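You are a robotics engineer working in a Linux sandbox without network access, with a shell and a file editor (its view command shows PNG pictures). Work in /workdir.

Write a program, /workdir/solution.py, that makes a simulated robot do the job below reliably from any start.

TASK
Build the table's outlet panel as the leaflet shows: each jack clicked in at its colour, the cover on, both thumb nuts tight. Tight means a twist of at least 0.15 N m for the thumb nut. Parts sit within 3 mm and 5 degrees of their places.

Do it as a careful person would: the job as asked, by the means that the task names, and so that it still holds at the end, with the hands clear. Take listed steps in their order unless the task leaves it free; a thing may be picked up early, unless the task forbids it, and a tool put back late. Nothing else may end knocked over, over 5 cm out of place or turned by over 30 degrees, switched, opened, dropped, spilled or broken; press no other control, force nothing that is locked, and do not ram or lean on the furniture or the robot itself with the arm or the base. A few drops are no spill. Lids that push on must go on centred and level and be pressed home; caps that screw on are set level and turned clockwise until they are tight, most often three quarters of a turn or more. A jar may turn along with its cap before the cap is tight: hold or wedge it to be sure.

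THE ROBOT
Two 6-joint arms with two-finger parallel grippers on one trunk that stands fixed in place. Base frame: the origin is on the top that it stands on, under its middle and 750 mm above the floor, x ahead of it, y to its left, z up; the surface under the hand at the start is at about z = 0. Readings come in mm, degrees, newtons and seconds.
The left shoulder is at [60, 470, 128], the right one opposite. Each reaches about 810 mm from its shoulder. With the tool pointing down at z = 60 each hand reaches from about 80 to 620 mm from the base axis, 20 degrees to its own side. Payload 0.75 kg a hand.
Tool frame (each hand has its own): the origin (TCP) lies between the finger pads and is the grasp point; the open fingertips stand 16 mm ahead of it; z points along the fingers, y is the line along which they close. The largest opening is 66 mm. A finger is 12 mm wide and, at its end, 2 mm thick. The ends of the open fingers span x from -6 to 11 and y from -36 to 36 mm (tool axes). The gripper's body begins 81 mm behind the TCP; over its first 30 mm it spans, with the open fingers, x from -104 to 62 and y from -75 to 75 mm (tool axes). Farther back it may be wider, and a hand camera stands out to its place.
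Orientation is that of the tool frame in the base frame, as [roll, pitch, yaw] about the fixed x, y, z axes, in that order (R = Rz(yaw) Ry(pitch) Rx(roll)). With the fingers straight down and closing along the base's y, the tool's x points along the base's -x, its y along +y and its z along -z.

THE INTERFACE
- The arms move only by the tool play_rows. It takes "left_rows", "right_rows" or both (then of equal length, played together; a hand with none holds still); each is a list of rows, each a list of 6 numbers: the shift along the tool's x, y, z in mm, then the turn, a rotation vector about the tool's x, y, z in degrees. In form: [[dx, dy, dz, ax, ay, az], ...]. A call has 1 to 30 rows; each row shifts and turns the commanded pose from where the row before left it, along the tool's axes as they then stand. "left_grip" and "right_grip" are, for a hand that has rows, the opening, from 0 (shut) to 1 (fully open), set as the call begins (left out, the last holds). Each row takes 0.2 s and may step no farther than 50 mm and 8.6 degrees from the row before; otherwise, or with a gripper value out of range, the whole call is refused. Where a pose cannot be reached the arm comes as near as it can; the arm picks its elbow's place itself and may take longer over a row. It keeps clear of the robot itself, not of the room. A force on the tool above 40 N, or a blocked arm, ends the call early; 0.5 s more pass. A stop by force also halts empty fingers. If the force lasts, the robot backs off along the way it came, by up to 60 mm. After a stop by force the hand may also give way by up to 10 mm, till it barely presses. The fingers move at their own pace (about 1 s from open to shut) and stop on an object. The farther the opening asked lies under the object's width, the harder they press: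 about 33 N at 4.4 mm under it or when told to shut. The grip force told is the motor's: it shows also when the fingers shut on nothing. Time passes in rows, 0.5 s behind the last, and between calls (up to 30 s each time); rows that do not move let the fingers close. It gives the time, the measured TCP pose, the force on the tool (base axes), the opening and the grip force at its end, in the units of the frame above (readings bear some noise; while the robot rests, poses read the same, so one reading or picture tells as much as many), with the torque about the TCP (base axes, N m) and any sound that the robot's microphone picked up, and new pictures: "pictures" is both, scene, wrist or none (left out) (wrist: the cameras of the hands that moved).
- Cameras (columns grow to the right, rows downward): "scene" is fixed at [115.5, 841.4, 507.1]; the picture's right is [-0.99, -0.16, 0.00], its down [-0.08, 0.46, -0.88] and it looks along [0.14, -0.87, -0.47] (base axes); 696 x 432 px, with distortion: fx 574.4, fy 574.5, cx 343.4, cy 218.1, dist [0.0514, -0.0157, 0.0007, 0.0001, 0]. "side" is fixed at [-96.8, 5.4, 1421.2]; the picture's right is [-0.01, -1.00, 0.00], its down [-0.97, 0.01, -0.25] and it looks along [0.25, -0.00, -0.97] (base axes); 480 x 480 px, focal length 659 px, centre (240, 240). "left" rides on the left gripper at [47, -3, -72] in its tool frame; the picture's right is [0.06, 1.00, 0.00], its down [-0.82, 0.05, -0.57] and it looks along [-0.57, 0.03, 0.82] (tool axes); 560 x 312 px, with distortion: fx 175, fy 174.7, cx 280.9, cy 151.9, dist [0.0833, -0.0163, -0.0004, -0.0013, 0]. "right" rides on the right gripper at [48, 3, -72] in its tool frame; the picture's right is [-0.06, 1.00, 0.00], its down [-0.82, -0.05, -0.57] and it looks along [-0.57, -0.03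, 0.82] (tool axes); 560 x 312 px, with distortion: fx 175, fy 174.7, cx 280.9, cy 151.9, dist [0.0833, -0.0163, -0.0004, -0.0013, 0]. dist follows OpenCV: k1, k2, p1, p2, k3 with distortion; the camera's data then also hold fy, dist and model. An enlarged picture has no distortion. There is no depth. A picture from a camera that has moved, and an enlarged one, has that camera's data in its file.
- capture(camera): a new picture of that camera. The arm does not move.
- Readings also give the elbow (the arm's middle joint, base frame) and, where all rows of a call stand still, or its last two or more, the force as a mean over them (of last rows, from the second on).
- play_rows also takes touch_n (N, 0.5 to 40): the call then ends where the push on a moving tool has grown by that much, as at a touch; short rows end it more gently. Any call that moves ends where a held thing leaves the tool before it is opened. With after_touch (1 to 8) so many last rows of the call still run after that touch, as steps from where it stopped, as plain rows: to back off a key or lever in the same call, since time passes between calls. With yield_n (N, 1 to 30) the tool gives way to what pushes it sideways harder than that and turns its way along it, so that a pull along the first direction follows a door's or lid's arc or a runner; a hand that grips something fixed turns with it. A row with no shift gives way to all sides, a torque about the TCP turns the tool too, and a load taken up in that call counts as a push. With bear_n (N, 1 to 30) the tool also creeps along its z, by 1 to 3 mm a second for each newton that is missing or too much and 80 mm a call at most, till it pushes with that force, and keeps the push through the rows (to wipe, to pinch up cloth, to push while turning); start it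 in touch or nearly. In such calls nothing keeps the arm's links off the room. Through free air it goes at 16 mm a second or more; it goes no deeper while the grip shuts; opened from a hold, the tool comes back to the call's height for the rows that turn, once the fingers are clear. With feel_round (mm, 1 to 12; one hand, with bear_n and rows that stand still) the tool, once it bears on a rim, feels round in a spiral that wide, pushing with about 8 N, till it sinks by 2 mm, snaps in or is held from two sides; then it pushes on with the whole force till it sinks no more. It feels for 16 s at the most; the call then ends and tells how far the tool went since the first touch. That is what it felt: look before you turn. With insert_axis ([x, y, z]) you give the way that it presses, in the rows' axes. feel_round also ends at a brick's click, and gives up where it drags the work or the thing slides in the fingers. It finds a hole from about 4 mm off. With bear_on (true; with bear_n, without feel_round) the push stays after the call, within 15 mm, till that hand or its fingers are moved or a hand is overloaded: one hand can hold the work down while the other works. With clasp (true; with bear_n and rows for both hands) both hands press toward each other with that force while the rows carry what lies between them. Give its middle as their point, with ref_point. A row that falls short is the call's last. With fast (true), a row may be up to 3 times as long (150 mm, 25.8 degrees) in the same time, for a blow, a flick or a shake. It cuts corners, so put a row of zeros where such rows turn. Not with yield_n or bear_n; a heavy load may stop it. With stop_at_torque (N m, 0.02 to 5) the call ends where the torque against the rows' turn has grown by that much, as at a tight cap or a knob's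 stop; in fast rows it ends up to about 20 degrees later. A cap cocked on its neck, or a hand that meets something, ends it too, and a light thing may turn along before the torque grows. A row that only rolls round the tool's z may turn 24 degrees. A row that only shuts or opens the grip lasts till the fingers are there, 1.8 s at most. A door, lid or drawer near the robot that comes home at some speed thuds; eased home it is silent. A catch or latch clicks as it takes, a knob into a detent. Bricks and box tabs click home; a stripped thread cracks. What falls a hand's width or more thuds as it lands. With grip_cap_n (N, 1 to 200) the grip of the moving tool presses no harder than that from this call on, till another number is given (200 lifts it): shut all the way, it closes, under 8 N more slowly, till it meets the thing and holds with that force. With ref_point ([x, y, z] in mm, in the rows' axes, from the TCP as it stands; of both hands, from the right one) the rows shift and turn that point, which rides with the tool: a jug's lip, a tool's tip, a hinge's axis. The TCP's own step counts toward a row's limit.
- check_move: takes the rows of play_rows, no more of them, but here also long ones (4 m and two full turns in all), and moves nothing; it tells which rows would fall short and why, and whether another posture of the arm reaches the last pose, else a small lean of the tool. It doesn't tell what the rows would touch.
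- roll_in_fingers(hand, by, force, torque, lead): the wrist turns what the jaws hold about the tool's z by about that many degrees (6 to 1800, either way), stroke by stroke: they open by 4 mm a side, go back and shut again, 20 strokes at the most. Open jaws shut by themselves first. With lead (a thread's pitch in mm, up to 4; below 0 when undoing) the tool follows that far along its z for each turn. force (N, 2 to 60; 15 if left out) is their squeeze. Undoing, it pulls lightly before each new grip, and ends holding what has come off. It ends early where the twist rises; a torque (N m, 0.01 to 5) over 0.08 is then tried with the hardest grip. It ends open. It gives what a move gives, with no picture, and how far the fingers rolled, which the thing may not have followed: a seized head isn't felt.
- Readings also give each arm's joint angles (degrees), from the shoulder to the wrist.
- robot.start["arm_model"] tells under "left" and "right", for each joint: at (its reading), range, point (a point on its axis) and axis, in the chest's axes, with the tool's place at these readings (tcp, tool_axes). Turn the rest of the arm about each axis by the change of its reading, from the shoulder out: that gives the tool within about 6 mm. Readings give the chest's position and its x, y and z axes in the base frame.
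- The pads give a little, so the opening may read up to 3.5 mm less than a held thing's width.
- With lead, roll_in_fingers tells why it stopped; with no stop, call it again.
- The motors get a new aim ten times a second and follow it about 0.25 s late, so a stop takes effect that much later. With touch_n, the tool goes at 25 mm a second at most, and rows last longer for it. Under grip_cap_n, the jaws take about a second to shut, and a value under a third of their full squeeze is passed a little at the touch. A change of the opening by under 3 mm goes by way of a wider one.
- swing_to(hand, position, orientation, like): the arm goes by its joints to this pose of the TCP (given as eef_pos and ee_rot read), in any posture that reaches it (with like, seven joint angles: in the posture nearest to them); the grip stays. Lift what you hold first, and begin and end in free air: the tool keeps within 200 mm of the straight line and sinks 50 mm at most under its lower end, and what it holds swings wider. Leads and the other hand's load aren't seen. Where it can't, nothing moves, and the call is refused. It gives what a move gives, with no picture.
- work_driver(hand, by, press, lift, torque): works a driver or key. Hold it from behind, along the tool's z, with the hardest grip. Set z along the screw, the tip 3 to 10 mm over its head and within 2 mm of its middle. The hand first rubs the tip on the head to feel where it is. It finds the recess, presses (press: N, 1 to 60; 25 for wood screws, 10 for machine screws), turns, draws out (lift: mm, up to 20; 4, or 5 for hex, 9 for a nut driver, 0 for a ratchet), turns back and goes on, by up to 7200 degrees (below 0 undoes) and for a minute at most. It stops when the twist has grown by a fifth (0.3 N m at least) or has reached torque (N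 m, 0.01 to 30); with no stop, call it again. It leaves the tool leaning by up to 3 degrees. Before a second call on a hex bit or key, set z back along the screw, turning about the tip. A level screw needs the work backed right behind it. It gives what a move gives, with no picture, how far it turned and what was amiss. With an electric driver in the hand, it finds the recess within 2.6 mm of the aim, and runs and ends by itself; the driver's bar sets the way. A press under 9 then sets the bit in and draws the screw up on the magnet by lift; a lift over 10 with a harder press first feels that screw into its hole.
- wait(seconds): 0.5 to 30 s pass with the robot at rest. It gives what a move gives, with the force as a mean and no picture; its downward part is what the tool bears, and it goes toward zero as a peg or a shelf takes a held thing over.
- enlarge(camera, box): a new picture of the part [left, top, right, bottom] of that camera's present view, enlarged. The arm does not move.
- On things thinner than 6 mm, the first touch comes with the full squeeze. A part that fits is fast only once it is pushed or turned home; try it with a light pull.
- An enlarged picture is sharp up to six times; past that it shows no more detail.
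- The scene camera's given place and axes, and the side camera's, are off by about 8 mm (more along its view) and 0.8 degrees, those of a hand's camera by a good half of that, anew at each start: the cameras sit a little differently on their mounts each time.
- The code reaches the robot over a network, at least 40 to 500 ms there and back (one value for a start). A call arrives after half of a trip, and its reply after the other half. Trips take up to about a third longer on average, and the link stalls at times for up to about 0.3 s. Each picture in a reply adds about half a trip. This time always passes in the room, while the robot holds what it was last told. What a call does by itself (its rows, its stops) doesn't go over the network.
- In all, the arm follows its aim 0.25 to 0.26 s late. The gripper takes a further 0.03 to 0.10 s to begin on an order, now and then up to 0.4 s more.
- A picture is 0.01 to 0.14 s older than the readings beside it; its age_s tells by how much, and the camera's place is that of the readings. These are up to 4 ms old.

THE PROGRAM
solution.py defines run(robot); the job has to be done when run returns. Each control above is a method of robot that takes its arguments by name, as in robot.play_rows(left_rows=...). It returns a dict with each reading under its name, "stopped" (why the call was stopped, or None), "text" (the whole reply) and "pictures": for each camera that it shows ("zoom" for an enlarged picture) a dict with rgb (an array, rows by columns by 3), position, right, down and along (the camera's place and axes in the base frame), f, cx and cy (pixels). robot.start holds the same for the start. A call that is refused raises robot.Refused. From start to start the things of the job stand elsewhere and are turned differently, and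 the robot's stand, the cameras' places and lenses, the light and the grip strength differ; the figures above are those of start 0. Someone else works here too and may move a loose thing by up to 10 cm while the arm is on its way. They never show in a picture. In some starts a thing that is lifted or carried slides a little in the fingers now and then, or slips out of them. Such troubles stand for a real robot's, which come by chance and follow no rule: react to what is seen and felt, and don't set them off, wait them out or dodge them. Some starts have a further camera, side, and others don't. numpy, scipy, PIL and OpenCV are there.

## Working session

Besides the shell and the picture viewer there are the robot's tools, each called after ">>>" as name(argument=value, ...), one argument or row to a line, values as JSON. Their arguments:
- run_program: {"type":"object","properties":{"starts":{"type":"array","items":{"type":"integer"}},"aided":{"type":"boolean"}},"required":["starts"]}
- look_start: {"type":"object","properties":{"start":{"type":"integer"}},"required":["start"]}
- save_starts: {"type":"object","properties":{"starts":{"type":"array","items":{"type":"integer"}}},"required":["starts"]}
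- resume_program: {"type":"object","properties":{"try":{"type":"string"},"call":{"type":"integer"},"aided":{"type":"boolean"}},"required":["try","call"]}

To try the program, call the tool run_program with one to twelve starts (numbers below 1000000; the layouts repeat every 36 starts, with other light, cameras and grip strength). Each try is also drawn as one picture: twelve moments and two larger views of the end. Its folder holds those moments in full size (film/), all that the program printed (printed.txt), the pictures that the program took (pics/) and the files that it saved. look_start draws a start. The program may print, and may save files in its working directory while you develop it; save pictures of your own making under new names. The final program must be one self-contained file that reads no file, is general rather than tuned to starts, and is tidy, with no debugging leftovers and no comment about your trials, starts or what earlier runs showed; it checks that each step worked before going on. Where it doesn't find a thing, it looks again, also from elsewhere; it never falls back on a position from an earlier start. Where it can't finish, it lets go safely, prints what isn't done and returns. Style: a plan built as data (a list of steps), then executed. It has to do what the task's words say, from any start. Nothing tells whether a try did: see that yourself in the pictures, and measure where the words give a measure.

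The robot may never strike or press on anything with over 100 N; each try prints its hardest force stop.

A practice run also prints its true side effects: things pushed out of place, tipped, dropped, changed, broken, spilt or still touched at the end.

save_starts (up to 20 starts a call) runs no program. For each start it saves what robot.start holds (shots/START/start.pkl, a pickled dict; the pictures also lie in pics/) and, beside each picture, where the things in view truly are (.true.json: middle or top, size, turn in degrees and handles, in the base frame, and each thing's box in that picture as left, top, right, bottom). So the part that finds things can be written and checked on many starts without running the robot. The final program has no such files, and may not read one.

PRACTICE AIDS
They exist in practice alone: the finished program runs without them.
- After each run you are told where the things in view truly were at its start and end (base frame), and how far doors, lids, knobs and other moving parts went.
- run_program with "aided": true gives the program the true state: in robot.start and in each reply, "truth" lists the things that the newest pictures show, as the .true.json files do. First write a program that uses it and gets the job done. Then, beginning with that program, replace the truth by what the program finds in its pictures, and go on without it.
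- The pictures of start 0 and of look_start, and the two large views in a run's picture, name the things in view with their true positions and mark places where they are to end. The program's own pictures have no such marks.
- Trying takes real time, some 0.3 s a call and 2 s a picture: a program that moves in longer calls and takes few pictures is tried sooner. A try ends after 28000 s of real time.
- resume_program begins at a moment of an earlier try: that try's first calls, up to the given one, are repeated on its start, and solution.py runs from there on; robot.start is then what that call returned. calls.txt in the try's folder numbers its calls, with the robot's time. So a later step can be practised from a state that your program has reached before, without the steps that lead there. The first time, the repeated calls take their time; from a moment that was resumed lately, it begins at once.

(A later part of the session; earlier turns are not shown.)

```bash
cd /workdir && ls -la src dev runs && wc -l src/*.py
```

```text
dev:
total 128
drwxr-xr-x 2 agent agent 4096 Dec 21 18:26 .
drwxr-xr-x 8 agent agent 4096 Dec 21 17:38 ..
-rwxr-xr-x 1 agent agent  369 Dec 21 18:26 build.sh
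-rw-r--r-- 1 agent agent 1057 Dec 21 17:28 e1.py
-rw-r--r-- 1 agent agent 1739 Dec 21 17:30 e2.py
-rw-r--r-- 1 agent agent 1672 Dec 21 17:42 e3.py
-rw-r--r-- 1 agent agent 1273 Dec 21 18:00 e4.py
-rw-r--r-- 1 agent agent 1183 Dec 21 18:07 e5.py
-rw-r--r-- 1 agent agent 1403 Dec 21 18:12 e6.py
-rw-r--r-- 1 agent agent  871 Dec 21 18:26 e7.py
-rw-r--r-- 1 agent agent 1966 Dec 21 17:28 explib.py
-rw-r--r-- 1 agent agent 2713 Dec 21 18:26 logger.py
-rw-r--r-- 1 agent agent 1154 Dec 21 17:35 m1.py
-rw-r--r-- 1 agent agent  766 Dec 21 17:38 t1.py
-rw-r--r-- 1 agent agent 1742 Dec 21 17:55 t10.py
-rw-r--r-- 1 agent agent 1138 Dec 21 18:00 t11.py
-rw-r--r-- 1 agent agent  339 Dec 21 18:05 t12.py
-rw-r--r-- 1 agent agent 1174 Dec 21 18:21 t13.py
-rw-r--r-- 1 agent agent 2259 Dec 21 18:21 t14.py
-rw-r--r-- 1 agent agent  681 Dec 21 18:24 t15.py
-rw-r--r-- 1 agent agent  812 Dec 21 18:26 t16.py
-rw-r--r-- 1 agent agent 2055 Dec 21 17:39 t2.py
-rw-r--r-- 1 agent agent 2022 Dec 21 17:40 t3.py
-rw-r--r-- 1 agent agent 1450 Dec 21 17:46 t4.py
-rw-r--r-- 1 agent agent 1005 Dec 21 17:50 t5.py
-rw-r--r-- 1 agent agent 1978 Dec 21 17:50 t6.py
-rw-r--r-- 1 agent agent 1569 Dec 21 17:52 t7.py
-rw-r--r-- 1 agent agent 3608 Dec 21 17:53 t8.py
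-rw-r--r-- 1 agent agent  835 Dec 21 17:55 t9.py
-rw-r--r-- 1 agent agent  963 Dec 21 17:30 viewlib.py
-rw-r--r-- 1 agent agent 4304 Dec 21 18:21 vis.py

runs:
total 80
drwxr-xr-x 20 agent agent 4096 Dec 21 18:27 .
drwxr-xr-x  8 agent agent 4096 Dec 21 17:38 ..
drwxr-xr-x  3 agent agent 4096 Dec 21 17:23 002_start1
drwxr-xr-x  4 agent agent 4096 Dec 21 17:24 003_start0
drwxr-xr-x  4 agent agent 4096 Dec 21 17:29 004_start0
drwxr-xr-x  4 agent agent 4096 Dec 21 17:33 005_start0
drwxr-xr-x  4 agent agent 4096 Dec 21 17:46 006_start0
drwxr-xr-x  4 agent agent 4096 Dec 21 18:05 007_start0
drwxr-xr-x  4 agent agent 4096 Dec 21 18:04 007_start1
drwxr-xr-x  4 agent agent 4096 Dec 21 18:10 008_start0
drwxr-xr-x  4 agent agent 4096 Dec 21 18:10 008_start1
drwxr-xr-x  4 agent agent 4096 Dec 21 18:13 009_start0
drwxr-xr-x  4 agent agent 4096 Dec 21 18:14 009_start13
drwxr-xr-x  4 agent agent 4096 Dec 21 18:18 010_start0
drwxr-xr-x  4 agent agent 4096 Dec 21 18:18 010_start11
drwxr-xr-x  4 agent agent 4096 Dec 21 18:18 010_start16
drwxr-xr-x  4 agent agent 4096 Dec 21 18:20 010_start3
drwxr-xr-x  4 agent agent 4096 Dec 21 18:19 010_start4
drwxr-xr-x  4 agent agent 4096 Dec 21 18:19 010_start9
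drwxr-xr-x  4 agent agent 4096 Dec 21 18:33 011_start0

src:
total 80
drwxr-xr-x 2 agent agent 4096 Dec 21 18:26 .
drwxr-xr-x 8 agent agent 4096 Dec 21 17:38 ..
-rw-r--r-- 1 agent agent 1335 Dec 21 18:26 a_geom.py
-rw-r--r-- 1 agent agent 8645 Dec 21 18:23 b_models.py
-rw-r--r-- 1 agent agent 8971 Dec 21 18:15 c_fit.py
-rw-r--r-- 1 agent agent 2700 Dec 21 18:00 d_kin.py
-rw-r--r-- 1 agent agent 9051 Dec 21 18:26 e_arm.py
-rw-r--r-- 1 agent agent 6894 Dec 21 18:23 f_calib.py
-rw-r--r-- 1 agent agent 6760 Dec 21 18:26 h_plan.py
-rw-r--r-- 1 agent agent 9564 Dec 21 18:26 i_work.py
   67 src/a_geom.py
  175 src/b_models.py
  163 src/c_fit.py
   55 src/d_kin.py
  176 src/e_arm.py
  129 src/f_calib.py
  128 src/h_plan.py
  190 src/i_work.py
 1083 total
```

```bash
cd /workdir && cat src/a_geom.py src/b_models.py src/c_fit.py
```

```text
from collections import namedtuple

import cv2
import numpy as np
from scipy.ndimage import gaussian_filter1d, maximum_filter
from scipy.optimize import least_squares
from scipy.spatial.transform import Rotation


# ---------------------------------------------------------------- poses (mm, degrees)

def pose(position=(0, 0, 0), rotation=None):
    T = np.eye(4)
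    T[:3, 3] = position
    if rotation is not None:
        T[:3, :3] = rotation
    return T


def turn(vector):
    return cv2.Rodrigues(np.radians(np.asarray(vector, float)))[0]


def turn_of(R):
    return Rotation.from_matrix(R).as_rotvec(degrees=True)


def step(six):
    return pose(six[:3], turn(six[3:]))


def step_of(T):
    return np.r_[T[:3, 3], turn_of(T[:3, :3])]


def inv(T):
    return pose(-T[:3, :3].T @ T[:3, 3], T[:3, :3].T)


def apply(T, points):
    return np.asarray(points, float) @ T[:3, :3].T + T[:3, 3]


def flat(x, y, z, yaw=0.0):
    return pose((x, y, z), turn((0, 0, yaw)))


def yaw_of(T):
    return np.degrees(np.arctan2(T[1, 0], T[0, 0]))


def lean_of(T):
    return np.degrees(np.arccos(np.clip(T[2, 2], -1, 1)))


def wrap(angle, period=360.0):
    return (angle + period / 2) % period - period / 2


def raised(T, height):
    return pose((0, 0, height)) @ T


def norm(v, axis=-1):
    return np.linalg.norm(v, axis=axis)


# ---------------------------------------------------------------- shapes of the parts
# A part's origin is the middle of its foot; x runs along the panel, y across it, z up.

WHITE, GREY, BLACK, DARK = (200, 200, 195), (150, 153, 155), (42, 44, 48), (10, 10, 10)
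RED, YELLOW, BLUE, GREEN = (170, 45, 40), (185, 155, 30), (35, 80, 160), (35, 125, 55)
PURPLE, ORANGE, BRASS = (100, 45, 140), (185, 95, 25), (165, 135, 45)
STEEL, ALUMINIUM, SLATE, TABLE = (150, 152, 155), (185, 192, 200), (85, 90, 95), (125, 122, 115)


def shade(colour, factor):
    return tuple(factor * c for c in colour)


def box(size_x, size_y, z0, z1, colour, x=0.0, y=0.0, disc=False, top=None):
    """A box, an upright cylinder, or a taper whose top is given as (size_x, size_y, x, y)."""
    def ring(sx, sy, mx, my, z):
        return [(mx + i * sx / 2, my + j * sy / 2, z) for i, j in ((-1, -1), (1, -1), (1, 1), (-1, 1))]
    return ring(size_x, size_y, x, y, z0) + ring(*(top or (size_x, size_y, x, y)), z1), colour, disc


def patch(size_x, size_y, z, colour, x=0.0, y=0.0, disc=False):
    return box(size_x, size_y, z, z + 0.02, colour, x, y, disc)


class Shape:
    """Convex solids, with points along their edges."""

    def __init__(self, solids, spacing=1.0):
        self.corners, self.colour, self.disc = (np.array([s[i] for s in solids]) for i in range(3))
        self.lo, self.hi = self.corners.min(1), self.corners.max(1)
        self.size = self.hi.max(0) - self.lo.min(0)
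        faces = self.corners[:, [(0, 1, 4), (1, 2, 5), (2, 3, 6), (3, 0, 7), (0, 2, 1), (4, 5, 6)]]
        self.normals = np.cross(faces[:, :, 1] - faces[:, :, 0], faces[:, :, 2] - faces[:, :, 0])
        self.normals /= norm(self.normals)[..., None]
        self.levels = (self.normals * faces[:, :, 0]).sum(-1)
        self.spacing = spacing
        runs = [run for k in range(len(solids)) for run in self._runs(k)]
        self.points, self.tangents = (np.concatenate([r[i] for r in runs]) for i in (0, 1))
        self.run = np.concatenate([np.full(len(r[0]), i) for i, r in enumerate(runs)])

    def _line(self, a, b):
        n = max(1, int(norm(b - a) / self.spacing + 0.37))
        return a + np.outer((np.arange(n) + 0.5) / n, b - a), np.tile((b - a) / norm(b - a), (n, 1))

    def _runs(self, k):
        corners, lo, hi = self.corners[k], self.lo[k], self.hi[k]
        solid = hi[2] - lo[2] > 0.1
        for first in (4, 0) if solid else (4,):
            if self.disc[k]:
                for a in np.linspace(0, 2 * np.pi, 48, endpoint=False).reshape(16, 3):
                    c, s = np.cos(a), np.sin(a)
                    yield (corners[first:first + 4].mean(0) + np.c_[c, s, 0 * a] * (hi[0] - lo[0]) / 2,
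                           np.c_[-s, c, 0 * a])
                continue
            for i in range(4):
                yield self._line(corners[first + i], corners[first + (i + 1) % 4])
                if first == 0:
                    yield self._line(corners[i], corners[i + 4])

    def edges(self, eye):
        """Edge points, their tangents and run numbers, with the cylinders' outlines seen from eye."""
        parts = [(self.points, self.tangents, self.run)]
        for k in np.flatnonzero(self.disc & (self.hi[:, 2] - self.lo[:, 2] > 3)):
            mid, r = (self.lo[k] + self.hi[k])[:2] / 2, (self.hi[k, 0] - self.lo[k, 0]) / 2
            away = eye[:2] - mid
            if norm(away) > 1.5 * r:
                for sign in (-1, 1):
                    a = np.arctan2(away[1], away[0]) + sign * np.arccos(r / norm(away))
                    foot = mid + r * np.array([np.cos(a), np.sin(a)])
                    p, t = self._line(np.r_[foot, self.lo[k, 2]], np.r_[foot, self.hi[k, 2]])
                    parts.append((p, t, np.full(len(p), self.run[-1] + len(parts))))
        return (np.concatenate([p[i] for p in parts]) for i in range(3))

    def cast(self, eye, rays):
        """For each ray: how far it is to the first surface, and the colour expected there."""
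        slope = (self.normals.transpose(1, 0, 2) @ rays.T).astype(np.float32) + 1e-9
        t = (self.levels - self.normals @ eye).T[..., None].astype(np.float32) / slope
        near, far = np.where(slope < 0, t, -np.inf), np.where(slope > 0, t, np.inf)
        for k in np.flatnonzero(self.disc):
            off = eye[:2] - (self.lo[k] + self.hi[k])[:2] / 2
            a, b = (rays[:, :2] ** 2).sum(1), rays[:, :2] @ off
            root = b ** 2 - a * (off @ off - ((self.hi[k, 0] - self.lo[k, 0]) / 2) ** 2)
            half = np.sqrt(np.maximum(root, 0))
            near[:4, k], far[:4, k] = np.where(root > 0, (-b - half) / a, np.inf), (half - b) / a
        enter = near.max(0)
        enter[(enter > far.min(0)) | (enter < 0)] = np.inf
        first, each = enter.argmin(0), np.arange(len(rays))
        on_top = near[5, first, each] >= enter[first, each]
        return enter[first, each], self.colour[first] * np.where(on_top, 1.0, 0.55)[:, None]


MODULE_TOP, SHOULDER, BAY_FLOOR, BAY_TOP, STUD_TOP = 36.5, 32.0, 4.0, 16.0, 54.0
FINGER_TIP, FINGER_X = 16.0, 3.5
STUD_X, PORT_X, PORT_Y = 168.35, 11.0, 2.95


def block(size_x, size_y, height, colour):
    """A box with a chamfered foot."""
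    return [box(size_x - 2, size_y - 2, 0, 1, shade(colour, 0.6), top=(size_x, size_y, 0, 0)),
            box(size_x, size_y, 1, height, colour)]


def module(width, colour, *marks):
    return Shape(block(width, 42, SHOULDER, colour) + [box(width, 37.2, SHOULDER, MODULE_TOP, colour)]
                 + [patch(sx, sy, MODULE_TOP, *rest) for sx, sy, *rest in marks])


def carrier(colour, left, right):
    ports = [(16.2, 18.3, shade(colour, 0.45), x, PORT_Y) for x in (-PORT_X, PORT_X)]
    return module(45, colour, *ports, (16, 7, left, -PORT_X, -12.9), (16, 7, right, PORT_X, -12.9))


def jack(colour):
    return Shape(block(15, 17, 26, colour) + [patch(11.9, 8.3, 26, shade(colour, 0.3))], 0.7)


def chassis():
    ribs = [box(1.4, 43.3, BAY_FLOOR, BAY_TOP, SLATE, x)
            for x in (-100.7, -53.15, -28.15, -3.18, 3.18, 28.15, 75.65, 123.15)]
    solids = [box(374.5, 91.6, 0, BAY_FLOOR + 0.4, shade(SLATE, 0.85))] + ribs
    for s, colour in ((-1, (190, 75, 70)), (1, (60, 120, 185))):
        solids += [box(374.6, 3.85, BAY_FLOOR, BAY_TOP, SLATE, 0, s * 23.575),
                   box(5.5, 43.3, BAY_FLOOR, BAY_TOP, SLATE, s * 150.15),
                   box(3.5, 43.3, BAY_FLOOR, BAY_TOP, SLATE, s * 185.55),
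                   box(5.8, 5.8, BAY_FLOOR, STUD_TOP - 0.7, STEEL, s * STUD_X, disc=True),
                   patch(146.1, 12, BAY_FLOOR + 0.45, colour, s * 77.15, -35.93)]
    return Shape(solids, 2.0)


def cover():
    solids = []
    for s in (-1, 1):
        solids += [box(374.5, 5.9, 20, 24, ALUMINIUM, 0, s * 22.3),
                   box(374.5, 3.6, 0, 20, ALUMINIUM, 0, s * 23.45),
                   box(38.8, 38.7, 20, 24, ALUMINIUM, s * 167.85),
                   box(3.3, 43.3, 0, 20, ALUMINIUM, s * 185.6),
                   patch(7.5, 7.5, 24, shade(ALUMINIUM, 0.3), s * STUD_X, disc=True)]
    return Shape(solids, 2.0)


def fingers(opening, whole=True):
    """The two fingers in the tool's frame: their tapered ends, and if whole their knuckles too."""
    solids = []
    for s in (-1, 1):
        solids.append(box(28.9, 13.3, -24, FINGER_TIP, DARK, FINGER_X, s * (opening / 2 + 8.85),
                          top=(10.2, 1.2, FINGER_X, s * (opening / 2 + 0.6))))
        if whole:
            solids.append(box(46, 20, -55, -24, DARK, FINGER_X, s * (opening / 2 + 13),
                              top=(32, 18, FINGER_X, s * (opening / 2 + 11))))
    shape = Shape(solids)
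    ends = shape.points[:, 2] > -19.5
    shape.points, shape.tangents, shape.run = shape.points[ends], shape.tangents[ends], shape.run[ends]
    return shape


SHAPES = {
    "chassis": chassis(),
    "cover": cover(),
    "barrier": Shape([box(4, 41.8, 0.2, 31.8, ORANGE)]),
    "mains": module(45, WHITE, (33.5, 33.5, shade(WHITE, 0.75), 0, 0, True)),
    "fuse": module(22.4, RED, (15, 15, shade(SLATE, 0.7), 0, 0, True)),
    "charger": module(22.4, BLACK, (13.5, 6.1, DARK, 0, -8.1), (13.5, 6.1, DARK, 0, 8.1)),
    "video": module(22.4, PURPLE, (6.3, 15.4, DARK)),
    "blank": module(22.4, GREY),
    "white carrier": carrier(WHITE, RED, YELLOW),
    "black carrier": carrier(BLACK, BLUE, GREEN),
    "end block": Shape(block(29.8, 41.8, 32, BLACK) + [patch(9.2, 9.2, 32, DARK, disc=True)]),
    "red jack": jack(RED),
    "yellow jack": jack(YELLOW),
    "blue jack": jack(BLUE),
    "green jack": jack(GREEN),
    "nut": Shape([box(22, 22, 0, 10, BRASS, disc=True), patch(6.6, 6.6, 10, DARK, disc=True)]),
}


# ---------------------------------------------------------------- fitting shapes to a picture

def log_colour(rgb):
    return np.log(np.asarray(rgb, np.float32) + 12)


class View:
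    """An undistorted picture, the camera's pose, and the fingers that stand in it."""

    def __init__(self, picture, camera, fingers=()):
        self.picture, self.rgb = picture, picture["rgb"]
        self.smooth = cv2.GaussianBlur(self.rgb.astype(np.float32), (0, 0), 0.5)
        self.f, self.centre = picture["f"], np.array([picture["cx"], picture["cy"]]) - 0.5
        self.camera = camera
        self.free = np.zeros(self.rgb.shape[:2], np.uint8)
        self.free[2:-2, 2:-2] = 1
        self.fingers, self.clear = list(fingers), self.free.copy()
        for shape, T in self.fingers:
            for corners in apply(T, shape.corners):
                cv2.fillConvexPoly(self.clear, cv2.convexHull(self.pixels(corners).astype(np.int32)), 0)
        self.clear = cv2.erode(self.clear, np.ones((5, 5), np.uint8))

    def pixels(self, points):
        p = apply(inv(self.camera), points)
        return self.centre + self.f * p[..., :2] / np.maximum(p[..., 2:], 1.0)

    def rays(self, pixels):
        d = np.concatenate([(pixels - self.centre) / self.f, np.ones(pixels.shape[:-1] + (1,))], -1)
        return d @ self.camera[:3, :3].T

    def on_plane(self, pixels, z):
        rays, eye = self.rays(np.asarray(pixels, float)), self.camera[:3, 3]
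        return eye + rays * (z - eye[2]) / np.minimum(rays[..., 2:], -1e-3)

    def shows(self, pixels, held=False):
        return self.sample(self.free if held else self.clear, pixels, cv2.INTER_NEAREST, cv2.BORDER_CONSTANT) > 0

    @staticmethod
    def sample(image, pixels, how=cv2.INTER_LINEAR, border=cv2.BORDER_REPLICATE):
        grid = np.clip(pixels, -1e4, 1e4).astype(np.float32).reshape(len(pixels), -1, 2)
        out = cv2.remap(image, grid, None, how, borderMode=border)
        return out.reshape(pixels.shape[:-1] + image.shape[2:])

    def cast(self, bodies, pixels):
        rays = self.rays(pixels)
        depth, colour = np.full(len(rays), np.inf), np.tile(np.array(TABLE, float), (len(rays), 1))
        for shape, T in bodies:
            d, c = shape.cast(apply(inv(T), self.camera[:3, 3]), rays @ T[:3, :3])
            colour[d < depth], depth = c[d < depth], np.minimum(d, depth)
        return depth, colour


class Edges:
    """Short stretches of a shape's visible edges, and how edge-like the picture is across each."""
    GRID = 0.5

    def __init__(self, view, shape, T, others, reach):
        points, tangents, run = shape.edges(apply(inv(T), view.camera[:3, 3]))
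        world = apply(T, points)
        uv = view.pixels(world)
        depth = (world - view.camera[:3, 3]) @ view.camera[:3, 2]
        held = any(norm(apply(inv(tool), world)).min() < 30 for _, tool in view.fingers)
        keep = np.flatnonzero(view.shows(uv, held) & (depth > 20))
        self.count = 0
        if len(keep) < 8:
            return
        bodies = [(shape, T)] + list(others) + (view.fingers if held else [])
        keep = keep[view.cast(bodies, uv[keep])[0] > depth[keep] - 0.4]
        along = view.pixels(world[keep] + 0.1 * tangents[keep] @ T[:3, :3].T) - uv[keep]
        length = norm(along) * 10 * shape.spacing
        normal = along[:, ::-1] * (1, -1) / (norm(along)[:, None] + 1e-9)
        sides = [view.cast(bodies, uv[keep] + s * normal) for s in (-0.6, 0.6)]
        contrast = log_colour(sides[1][1]) - log_colour(sides[0][1])
        backdrop = np.isinf(sides[0][0]) | np.isinf(sides[1][0])
        real = ((norm(contrast) > 0.05) | backdrop) & (length > 0.3 * shape.spacing * view.f / depth[keep])
        if real.sum() < 8:
            return
        keep, length, normal, contrast, backdrop = (a[real] for a in (keep, length, normal, contrast, backdrop))
        key = run[keep] * 10000 + (np.cumsum(length) / 14).astype(int)
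        group = np.unique(key, return_inverse=True)[1]
        members = np.bincount(group)

        def mean(values):
            total = np.zeros((len(members),) + values.shape[1:])
            np.add.at(total, group, values)
            return total / members.reshape((-1,) + (1,) * (values.ndim - 1))

        self.offsets = np.arange(-np.ceil(reach) - 2, np.ceil(reach) + 2.01, self.GRID)
        across = uv[keep, None] + self.offsets[None, :, None] * normal[:, None]
        profile = mean(view.sample(view.smooth, across, cv2.INTER_CUBIC))
        level = gaussian_filter1d(profile, 8 / self.GRID, axis=1, mode="nearest") if reach > 2 else profile.mean(1)[:, None]
        slope = np.gradient(profile, self.GRID, axis=1) / (level + 12)
        contrast = mean(contrast)
        sure = norm(contrast) > np.where(mean(backdrop * 1.0) > 0, 0.9, 0.5)
        signed = np.einsum("gkc,gc->gk", slope, contrast / (norm(contrast)[:, None] + 1e-9))
        self.strength = np.where(sure[:, None], np.maximum(signed, -0.15 * signed), 0.7 * norm(slope))
        self.strength *= mean(view.shows(across, held) * 1.0) > 0.7
        self.weight = np.minimum(mean(length) * members / 14, 1.0) * np.where(sure, 1.0, 0.5)
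        moves = [(view.pixels(apply(T @ step(0.01 * e), points[keep])) - uv[keep]) * 100 for e in np.eye(6)]
        self.jacobian = mean(np.stack([(m * normal).sum(1) for m in moves], 1))
        self.uv, self.normal, self.points = mean(uv[keep]), mean(normal), mean(points[keep])
        self.count = len(members)

    def search(self, mean, spread, rng):
        """The move of the shape, drawn from a prior, under which its edges lie best on the picture's."""
        good = self.strength / (self.strength + 0.06)
        good = np.maximum(good - 0.7 * gaussian_filter1d(good, 6 / self.GRID, axis=1), 0)
        rows, whiten = np.arange(self.count), np.linalg.inv(spread)
        best, cloud = mean[None], mean + rng.standard_normal((1500, 6)) @ spread.T
        for blur in self.offsets[-1] * np.array([0.12, 0.08, 0.05, 0.03, 0.02, 0.01]):
            blur = max(blur, 0.4)
            smooth = gaussian_filter1d(good, blur / self.GRID, axis=1)
            cloud = np.vstack([best, cloud])
            at = np.clip((cloud @ self.jacobian.T - self.offsets[0]) / self.GRID + 0.5, 0, good.shape[1] - 1)
            value = smooth[rows, at.astype(int)] @ self.weight / self.weight.sum()
            value -= 0.002 * (((cloud - mean) @ whiten.T) ** 2).sum(1)
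            best = cloud[np.argsort(-value)[:25]]
            info = self.jacobian.T @ self.jacobian / self.count / (1.2 * blur) ** 2 * 6 + 2 * whiten.T @ whiten
            cloud = np.repeat(best, 40, 0) + rng.standard_normal((1000, 6)) @ np.linalg.inv(np.linalg.cholesky(info))
        return best[0]

    def peaks(self):
        """Where the nearest clear edge lies across each stretch, and how far it is to be trusted."""
        at = (self.strength * np.exp(-0.5 * (self.offsets / (0.5 * self.offsets[-1])) ** 2))[:, 2:-2].argmax(1) + 2
        rows = np.arange(self.count)
        at += np.argmax([self.strength[rows, at + k] for k in (-1, 0, 1)], 0) - 1
        a, b, c = (self.strength[rows, at + k] for k in (-1, 0, 1))
        shift = self.offsets[at] + self.GRID * np.clip(0.5 * (a - c) / np.minimum(a - 2 * b + c, -1e-9), -1, 1)
        return shift, (b >= a) * (b >= c) * b ** 2 / (b ** 2 + 0.035 ** 2)


def spread_of(shift, angle, pivot=(0, 0, 0)):
    """The square root of a prior's covariance, for turns about a pivot in the part's own axes."""
    spread = np.diag(np.r_[np.broadcast_to(shift, 3), np.broadcast_to(angle, 3)].astype(float))
    spread[:3, 3:] = np.cross(pivot, np.radians(spread[3:, 3:])).T
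    return spread


def fit(view, shape, prior, spread, others=(), searches=2):
    """Returns the shape's pose in the view, the share of its edges that were found, and the pose's information."""
    T, rng, whiten = prior, np.random.default_rng(0), np.linalg.inv(spread)
    for k in range(searches):
        probe = Edges(view, shape, T, others, 1)
        if probe.count < 4:
            return prior, 0.0, np.zeros((6, 6))
        narrow = spread * 0.4 ** k
        reach = np.clip(2.5 * np.percentile(norm(probe.jacobian @ narrow), 80), 4, 60)
        T = T @ step(Edges(view, shape, T, others, reach).search(np.zeros(6), narrow, rng))
    for reach in (2, 1, 1):
        edges = Edges(view, shape, T, others, reach)
        if edges.count < 4:
            return prior, 0.0, np.zeros((6, 6))
        shift, trust = edges.peaks()
        J, move, drift = edges.jacobian, np.zeros(6), step_of(inv(prior) @ T)
        for scale in (1.5, 1.0, 0.7, 0.7):
            w = edges.weight * trust / (1 + ((shift - J @ move) / scale) ** 2) ** 2 / 0.7 ** 2
            info = J.T @ (J * w[:, None])
            move = np.linalg.solve(info + whiten.T @ whiten, J.T @ (w * shift) - whiten.T @ whiten @ drift)
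        T = T @ step(move)
    found = (edges.weight * trust * (abs(shift - J @ move) < 1.1)).sum() / edges.weight.sum()
    return T, found, info
```

```bash
cd /workdir && cat src/d_kin.py src/e_arm.py src/f_calib.py
```

```text
# ---------------------------------------------------------------- an arm's kinematics

def about_z(angle):
    c, s = np.cos(np.radians(angle)), np.sin(np.radians(angle))
    return np.array([[c, -s, 0], [s, c, 0], [0, 0, 1]])


def about_y(angle):
    c, s = np.cos(np.radians(angle)), np.sin(np.radians(angle))
    return np.array([[c, 0, s], [0, 1, 0], [-s, 0, c]])


def down(heading, tilt=0.0):
    """The tool pointing down, turned by heading about the vertical and leaning about its closing line."""
    return about_z(heading) @ about_y(180 + tilt)


class Kinematics:
    """Joint angles are counted about the base's z and y axes, with the arm upright at zero."""

    def __init__(self, start, hand):
        model, used = start["arm_model"][hand], [0, 1, 3, 4, 5, 6]
        at, points, axes, ranges = (np.array(model[k], float)[used] for k in ("at", "point", "axis", "range"))
        T, upright = np.eye(4), []
        for angle, point, axis in zip(at, points, axes):
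            upright.append(apply(T, point))
            R = turn(-angle * axis / norm(axis))
            T = T @ pose(point - R @ point, R)
        self.shoulder = np.round(upright[1] + start["chest position"])
        self.upper = (upright[2] - upright[1])[[0, 2]]
        self.fore = upright[4][2] - upright[2][2]
        self.hand = apply(T, model["tcp"])[2] - upright[4][2]
        self.low, self.high = ranges.T

    def tool(self, q):
        swing = about_z(q[0])
        upper, fore = swing @ about_y(q[1]), swing @ about_y(q[1] + q[2])
        R = fore @ about_z(q[3]) @ about_y(q[4]) @ about_z(q[5])
        return pose(self.shoulder + upper[:, [0, 2]] @ self.upper + self.fore * fore[:, 2] + self.hand * R[:, 2], R)

    def joints(self, T, roll=0.0):
        """The elbow-up joint angles of a tool pose, with the last one nearest to roll; NaN beyond reach."""
        wrist = T[:3, 3] - self.hand * T[:3, 2] - self.shoulder
        out, a, b, c = np.hypot(*wrist[:2]), norm(self.upper), self.fore, norm(wrist)
        if not abs(a - b) < c < a + b:
            return np.full(6, np.nan)
        crook = np.arctan2(*self.upper)
        swing, lift, bend = np.degrees([
            np.arctan2(wrist[1], wrist[0]),
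            np.arctan2(out, wrist[2]) - np.arccos((a * a + c * c - b * b) / (2 * a * c)) - crook,
            np.arccos((c * c - a * a - b * b) / (2 * a * b)) + crook])
        R = (about_z(swing) @ about_y(lift + bend)).T @ T[:3, :3]
        twist, nod, last = np.degrees([np.arctan2(R[1, 2], R[0, 2]), np.arccos(np.clip(R[2, 2], -1, 1)),
                                       np.arctan2(R[2, 1], -R[2, 0])])
        return np.array([swing, lift, bend, twist, nod, roll + wrap(last - roll)])
# ---------------------------------------------------------------- moving an arm

FULL_OPENING = 66.0
NEAR_BOX = (130, 25, 430, 192)
WIDE_BOX = (130, 0, 430, 167)
SIGHT_LINE = 12.0
STRAIGHTEST = 34.0
TRAVEL_HEIGHT = 75.0
RUN_UP = np.array([0.5, 0, 0, 0.9, 0, 0.9])


class Trouble(Exception):
    """A step did not work out."""


class Arm:
    """One arm with its camera. Poses are those of the real fingers; q holds the angles that are read."""

    def __init__(self, robot, hand):
        self.robot, self.hand, self.kin = robot, hand, Kinematics(robot.start, hand)
        self.q = np.zeros(6)
        self.read(robot.start)
        picture = robot.start["pictures"][hand]
        axes = Rotation.from_matrix(np.c_[picture["right"], picture["down"], picture["along"]])
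        self.mount = inv(self.kin.tool(self.q)) @ pose(picture["position"], axes.as_matrix())
        self.errors = np.zeros(17)
        self.aim, self.wish, self.way, self.trim = self.q.copy(), self.q.copy(), np.ones(6), np.zeros(6)
        self.synced, self.fresh, self.rows_played = False, True, 0

    def read(self, reply):
        self.reply = reply
        R = Rotation.from_euler("xyz", reply[self.hand + "_ee_rot"], degrees=True).as_matrix()
        self.q = self.kin.joints(pose(reply[self.hand + "_eef_pos"], R))
        self.opening = reply[self.hand + "_opening"]
        return reply

    def footing(self, errors):
        return pose(self.kin.shoulder) @ step(np.r_[errors[12:], 0]) @ pose(-self.kin.shoulder)

    def tool_at(self, q, errors=None):
        """The errors are six joint offsets, a small move of the tool, and one of the arm's foot."""
        errors = self.errors if errors is None else errors
        return self.footing(errors) @ self.kin.tool(q + errors[:6]) @ step(errors[6:12])

    @property
    def tool(self):
        return self.tool_at(self.q)

    def joints_for(self, T, roll=0.0):
        links = inv(self.footing(self.errors)) @ T @ inv(step(self.errors[6:12]))
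        return self.kin.joints(links, roll + self.errors[5]) - self.errors[:6]

    def reaches(self, q):
        return bool(q[2] > STRAIGHTEST and np.all(q > self.kin.low + 5) and np.all(q < self.kin.high - 5))

    def bearing(self, point):
        x, y = np.asarray(point[:2]) - self.kin.shoulder[:2]
        return np.degrees(np.arctan2(y, x)), np.hypot(x, y)

    def facing(self, point, distance, heading=None, slant=0):
        """Joint angles from which the camera sees the point above the fingers, as steeply as it can."""
        sight, outward = about_y(-SIGHT_LINE)[:, 2], self.bearing(point)[0]
        for lean in range(slant, 60, 5):
            R = turn(-lean * about_z(outward)[:, 1]) @ down(outward if heading is None else heading, SIGHT_LINE)
            q = self.joints_for(pose(point - R @ (self.mount[:3, 3] + distance * sight), R))
            if self.reaches(q):
                return q
        return None

    def lag(self, q, way):
        """How far the aim must lead each joint, against friction and weight, when it goes this way."""
        out = norm((self.kin.tool(q) @ [0, 0, -self.kin.hand, 1])[:2] - self.kin.shoulder[:2])
        return self.trim + np.where(way > 0, [0.12, 0.1 - 0.001 * out, -0.12, 0.18, 0.15, 0.15],
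                                    [-0.12, 0.2 - 0.004 * out, -0.8, -0.18, -0.22, -0.15])

    def between(self, a, b, pace):
        """Joint angles on the way from a to b, round the shoulder, pace millimetres apart."""
        A, B = self.kin.tool(a), self.kin.tool(b)
        rounds = [(T[0, 3] - self.kin.shoulder[0]) + 1j * (T[1, 3] - self.kin.shoulder[1]) for T in (A, B)]
        swing = np.angle(rounds[1] / rounds[0])
        length = max(norm(B[:3, 3] - A[:3, 3]), abs(swing) * np.abs(rounds).max(),
                     5.5 * abs(b[5] - a[5] - (b[0] - a[0])), 5.5 * norm(turn_of(A[:3, :3].T @ B[:3, :3])))
        path = []
        for s in np.linspace(0, 1, int(length / pace) + 2)[1:-1]:
            at = (abs(rounds[0]) + s * (abs(rounds[1]) - abs(rounds[0]))) * np.exp(1j * (np.angle(rounds[0]) + s * swing))
            z = (1 - s) * about_z(np.degrees(s * swing)) @ A[:3, 2] + s * about_z(np.degrees((s - 1) * swing)) @ B[:3, 2]
            x = np.cross([0, 1, 0], z)
            R = np.c_[x / norm(x), np.cross(z, x) / norm(x) / norm(z), z / norm(z)]
            q = self.kin.joints(pose((*(self.kin.shoulder[:2] + (at.real, at.imag)), A[2, 3] + s * (B[2, 3] - A[2, 3])), R))
            plain = a + s * (b - a)
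            path.append(plain if np.isnan(q).any() else np.r_[q[:5], plain[5]])
        return path + [b]

    def follow(self, *legs, opening=None, **options):
        """Plays legs of (joint angles, pace), with the aim led ahead of the joints' friction."""
        rows = []
        for goal, pace in legs:
            if np.isnan(goal).any():
                raise Trouble("a pose is out of reach")
        for goal, pace in legs:
            for q in self.between(self.wish, goal, pace):
                self.way = np.where(abs(q - self.wish) > 1e-3, np.sign(q - self.wish), self.way)
                aim = np.clip(q + self.lag(q, self.way), self.kin.low + 0.3, self.kin.high - 0.3)
                whole = step_of(inv(self.kin.tool(self.aim)) @ self.kin.tool(aim))
                parts = int(max(norm(whole[:3]) / 48, norm(whole[3:]) / 8.3)) + 1
                stops = [self.kin.tool(s) for s in np.linspace(self.aim, aim, parts + 1)]
                rows += [step_of(inv(A) @ B).tolist() for A, B in zip(stops, stops[1:])]
                self.aim, self.wish = aim, q
        if opening is not None:
            options[self.hand + "_grip"] = float(np.clip(opening / FULL_OPENING, 0, 1))
        self.rows_played += len(rows)
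        for first in range(0, len(rows), 30):
            reply = self.read(self.robot.play_rows(**{self.hand + "_rows": rows[first:first + 30]}, **options))
            if reply["stopped"] or "out of reach" in reply["text"]:
                self.lose_aim()
                return reply["stopped"] or "out of reach"
        return None

    def hold_still(self, rows=1, opening=None, **options):
        if opening is not None:
            options[self.hand + "_grip"] = float(np.clip(opening / FULL_OPENING, 0, 1))
        return self.read(self.robot.play_rows(**{self.hand + "_rows": [[0.0] * 6] * rows}, **options))

    def above(self, q, level):
        """Joint angles with the tool at least this high, drawn in toward the shoulder where it must be."""
        T = self.tool_at(q)
        if T[2, 3] >= level:
            return q
        inward = -about_z(self.bearing(T[:3, 3])[0])[:, 0]
        for pull in range(0, 100, 10):
            high = self.joints_for(pose((0, 0, level - T[2, 3]) + pull * inward) @ T, q[5])
            if high[2] > STRAIGHTEST - 6:
                break
        return high

    def travel(self, q, level=TRAVEL_HEIGHT + FINGER_TIP + 10, opening=None):
        """Up, across and down."""
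        legs = [(self.above(self.wish, level), 30), (self.above(q, level), 45), (q, 30)]
        if not self.synced or self.rows_played > 60:
            self.must(self.follow(legs.pop(0)))
            self.sync()
        self.must(self.follow(*legs, opening=opening))

    def settle_on(self, T, run=28, pace=8, opening=None):
        """Comes straight down on T with every joint arriving as it did the time before, and learns from the miss."""
        goal, top, start = (self.joints_for(raised(T, rise), self.wish[5]) for rise in (0, run, run + 12))
        now = self.tool_at(self.wish)
        rise = self.joints_for(raised(now, max(0, T[2, 3] + run - now[2, 3])), self.wish[5])
        self.must(self.follow((rise, 15), (start - RUN_UP, 20), (top, 5), (goal, pace), opening=opening))
        miss = goal - self.q
        self.trim += (1.0 if self.fresh else 0.6) * np.clip(miss, -1.5, 1.5)
        self.fresh = False

    def move(self, T, pace=8, **options):
        return self.follow((self.joints_for(T, self.wish[5]), pace), **options)

    def must(self, stopped):
        if stopped:
            raise Trouble(f"the {self.hand} arm was stopped: {stopped}")

    def park(self):
        self.travel(self.joints_for(pose(self.kin.shoulder + (280, 0, 60), down(0))), opening=FULL_OPENING)

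    def lose_aim(self):
        self.aim, self.wish, self.synced = self.q.copy(), self.q.copy(), False

    def sync(self):
        """Tells the robot the aim outright, after calls that moved it by themselves."""
        T = self.kin.tool(self.aim)
        self.read(self.robot.swing_to(hand=self.hand, position=T[:3, 3].tolist(), like=self.reply[self.hand + "_joint angles"],
                                      orientation=Rotation.from_matrix(T[:3, :3]).as_euler("xyz", degrees=True).tolist()))
        self.synced, self.fresh, self.rows_played, self.trim = True, True, 0, np.zeros(6)

    def picture(self, box=NEAR_BOX):
        picture = self.robot.enlarge(camera=self.hand, box=[float(b) for b in box])["pictures"]["zoom"]
        return View(picture, self.tool @ self.mount, [(fingers(self.opening), self.tool)])
# ---------------------------------------------------------------- finding the chassis, and the arms' errors

ERROR_SIZES = np.array([1, 0.6, 0.5, 3, 2, 3, 0.3, 0.3, 1, 0.3, 0.3, 0.1, 4, 3, 2.5, 0.3, 0.4])


def chassis_by_strips(view):
    """The chassis's rough pose from its red and blue label strips, or None."""
    r, g, b = np.moveaxis(log_colour(view.smooth), 2, 0)
    bars = []
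    for mask in ((r - g > 0.35) & (abs(g - b) < 0.45 * (r - g)), (b - r > 0.45) & (g > r)):
        mask = cv2.morphologyEx(mask.astype(np.uint8) * view.clear, cv2.MORPH_CLOSE, np.ones((7, 9), np.uint8))
        count, labels, stats, _ = cv2.connectedComponentsWithStats(mask)
        blobs = [view.on_plane(np.argwhere(labels == k)[:, ::-1], BAY_FLOOR)[:, :2]
                 for k in range(1, count) if stats[k, cv2.CC_STAT_AREA] > 40]
        bars.append([p for p in blobs if 30 < np.ptp(p, axis=0).max() < 230])
    best, size = None, 0
    for red in bars[0]:
        for blue in bars[1]:
            both = np.vstack([red, blue])
            along = np.linalg.svd(both - both.mean(0), full_matrices=False)[2][0]
            along *= np.sign(along @ (blue.mean(0) - red.mean(0)))
            across = np.array([-along[1], along[0]])
            end, begin = np.percentile(red @ along, 99.5), np.percentile(blue @ along, 0.5)
            if -5 < begin - end < 25 and np.std(both @ across) < 7 and len(both) > size:
                middle = along * (end + begin) / 2 + across * (np.mean(both @ across) + 35.9)
                best, size = flat(*middle, 0, np.degrees(np.arctan2(along[1], along[0]))), len(both)
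    return best


class Calibration:
    """Solves for the chassis's place and each arm's errors from all views of the chassis and the fingers."""

    def __init__(self, arms):
        self.arms, self.views, self.place = arms, [], None
        self.told = {arm: arm.mount for arm in arms}
        self.finger_views = {arm: [] for arm in arms}
        self.covariance = np.diag(np.r_[ERROR_SIZES, ERROR_SIZES, 30, 30, 5] ** 2)

    @property
    def chassis(self):
        return flat(*self.place[:2], 0, self.place[2])

    def seen_from(self, arm, q, unknowns):
        errors = unknowns[:-3].reshape(2, -1)[self.arms.index(arm)]
        return inv(arm.tool_at(q, errors) @ arm.mount) @ flat(*unknowns[-3:-1], 0, unknowns[-1])

    def unknowns(self):
        return np.r_[self.arms[0].errors, self.arms[1].errors, self.place]

    def doubt(self, arm):
        """The spread of where the chassis may appear to this arm's camera now."""
        now = self.unknowns()
        M = self.seen_from(arm, arm.q, now)
        J = np.array([step_of(inv(M) @ self.seen_from(arm, arm.q, now + e)) for e in 1e-3 * np.eye(len(now))]).T * 1e3
        floor = spread_of(1.5, 0.4, inv(M)[:3, 3])
        return np.linalg.cholesky(J @ self.covariance @ J.T + floor @ floor.T)

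    def add_fingers(self, arm, view):
        sure = len(self.finger_views[arm]) > 1
        T, found, info = fit(View(view.picture, view.camera), fingers(arm.opening, False), arm.tool,
                             spread_of(1.5 if sure else 4, 0.4, arm.mount[:3, 3]), searches=2 if sure else 3)
        if found > 0.5:
            self.finger_views[arm].append((inv(view.camera) @ T, np.linalg.cholesky(info + 1e-6 * np.eye(6)).T))

            def misfit(change):
                mount = self.told[arm] @ step(change)
                parts = [root @ step_of(inv(mount @ F)) for F, root in self.finger_views[arm]]
                return np.concatenate([p / np.sqrt(1 + norm(p) / 6) for p in parts] + [change / [3, 3, 5, 0.5, 0.5, 0.5]])

            arm.mount = self.told[arm] @ step(least_squares(misfit, np.zeros(6)).x)
        return found

    def add_chassis(self, arm, view, T, info):
        M = inv(view.camera) @ T
        floor = spread_of(0.4, 0.12, inv(M)[:3, 3])
        root = np.linalg.inv(np.linalg.cholesky(np.linalg.inv(info + 1e-6 * np.eye(6)) + floor @ floor.T))
        self.views.append((arm, arm.q.copy(), inv(M), root))
        if self.place is None:
            self.place = np.r_[T[:2, 3], yaw_of(T)]

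        def misfit(unknowns):
            parts = [root @ step_of(back @ self.seen_from(who, q, unknowns)) for who, q, back, root in self.views]
            return np.concatenate([p / np.sqrt(1 + norm(p) / 5) for p in parts] + [unknowns[:-3] / np.tile(ERROR_SIZES, 2)])

        solved = least_squares(misfit, self.unknowns(), method="lm", xtol=1e-4, ftol=1e-4)
        self.arms[0].errors, self.arms[1].errors, self.place = np.split(solved.x, [len(ERROR_SIZES), -3])
        self.covariance = np.linalg.inv(solved.jac.T @ solved.jac)

    def first_look(self, arm):
        """Finds the chassis without knowing this arm's errors."""
        spots = [(370, -70), (430, -150), (320, 0), (450, 30), (300, -200)]
        for spot in ([] if self.place is None else [self.place[:2] - (20, 0)]) + spots:
            q = arm.facing(np.r_[spot, 0], 300, heading=0)
            if q is None or arm.follow((q, 45)):
                continue
            view = arm.picture((80, 0, 480, 223))
            rough = chassis_by_strips(view)
            if rough is not None:
                turned = spread_of(2, (3, 3, 1), (0, -36, 4))
                nearer = np.r_[0.03 * apply(inv(rough), view.camera[:3, 3]), 0, 0, 0]
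                spread = np.linalg.cholesky(turned @ turned.T + np.outer(nearer, nearer))
                T, found, info = fit(view, SHAPES["chassis"], rough, spread, searches=4)
                if found > 0.4:
                    self.add_fingers(arm, view)
                    return self.add_chassis(arm, view, T, info / 10)
        raise Trouble("the chassis was not found")

    def look(self, arm, others=()):
        view = arm.picture()
        T, found, info = fit(view, SHAPES["chassis"], self.chassis, self.doubt(arm), others, searches=3)
        self.add_fingers(arm, view)
        if found > 0.5:
            self.add_chassis(arm, view, T, info)
        return found

    def tour(self, arm):
        """Looks at the chassis with the wrist turned and leaning in several ways."""
        side = 1 if arm.hand == "left" else -1
        for x, height, heading, tilt, opening in ((110, 170, 0, 0, 66), (140, 130, -45, -12, 40), (110, 110, -90, 0, 20),
                                                  (150, 120, -90, 15, 50), (60, 110, -90, -15, 30), (130, 110, 90, 0, 66),
                                                  (100, 130, 45, 10, 10), (150, 110, 0, 0, 66)):
            for outward in (0, 30, 60, 90):
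                point = apply(self.chassis, (-side * (x + outward), 0, height))
                q = arm.joints_for(pose(point, down(self.place[2] + 90 + side * heading, tilt)))
                if arm.reaches(q):
                    arm.follow((q, 45), opening=opening)
                    arm.hold_still()
                    self.look(arm)
                    break
```

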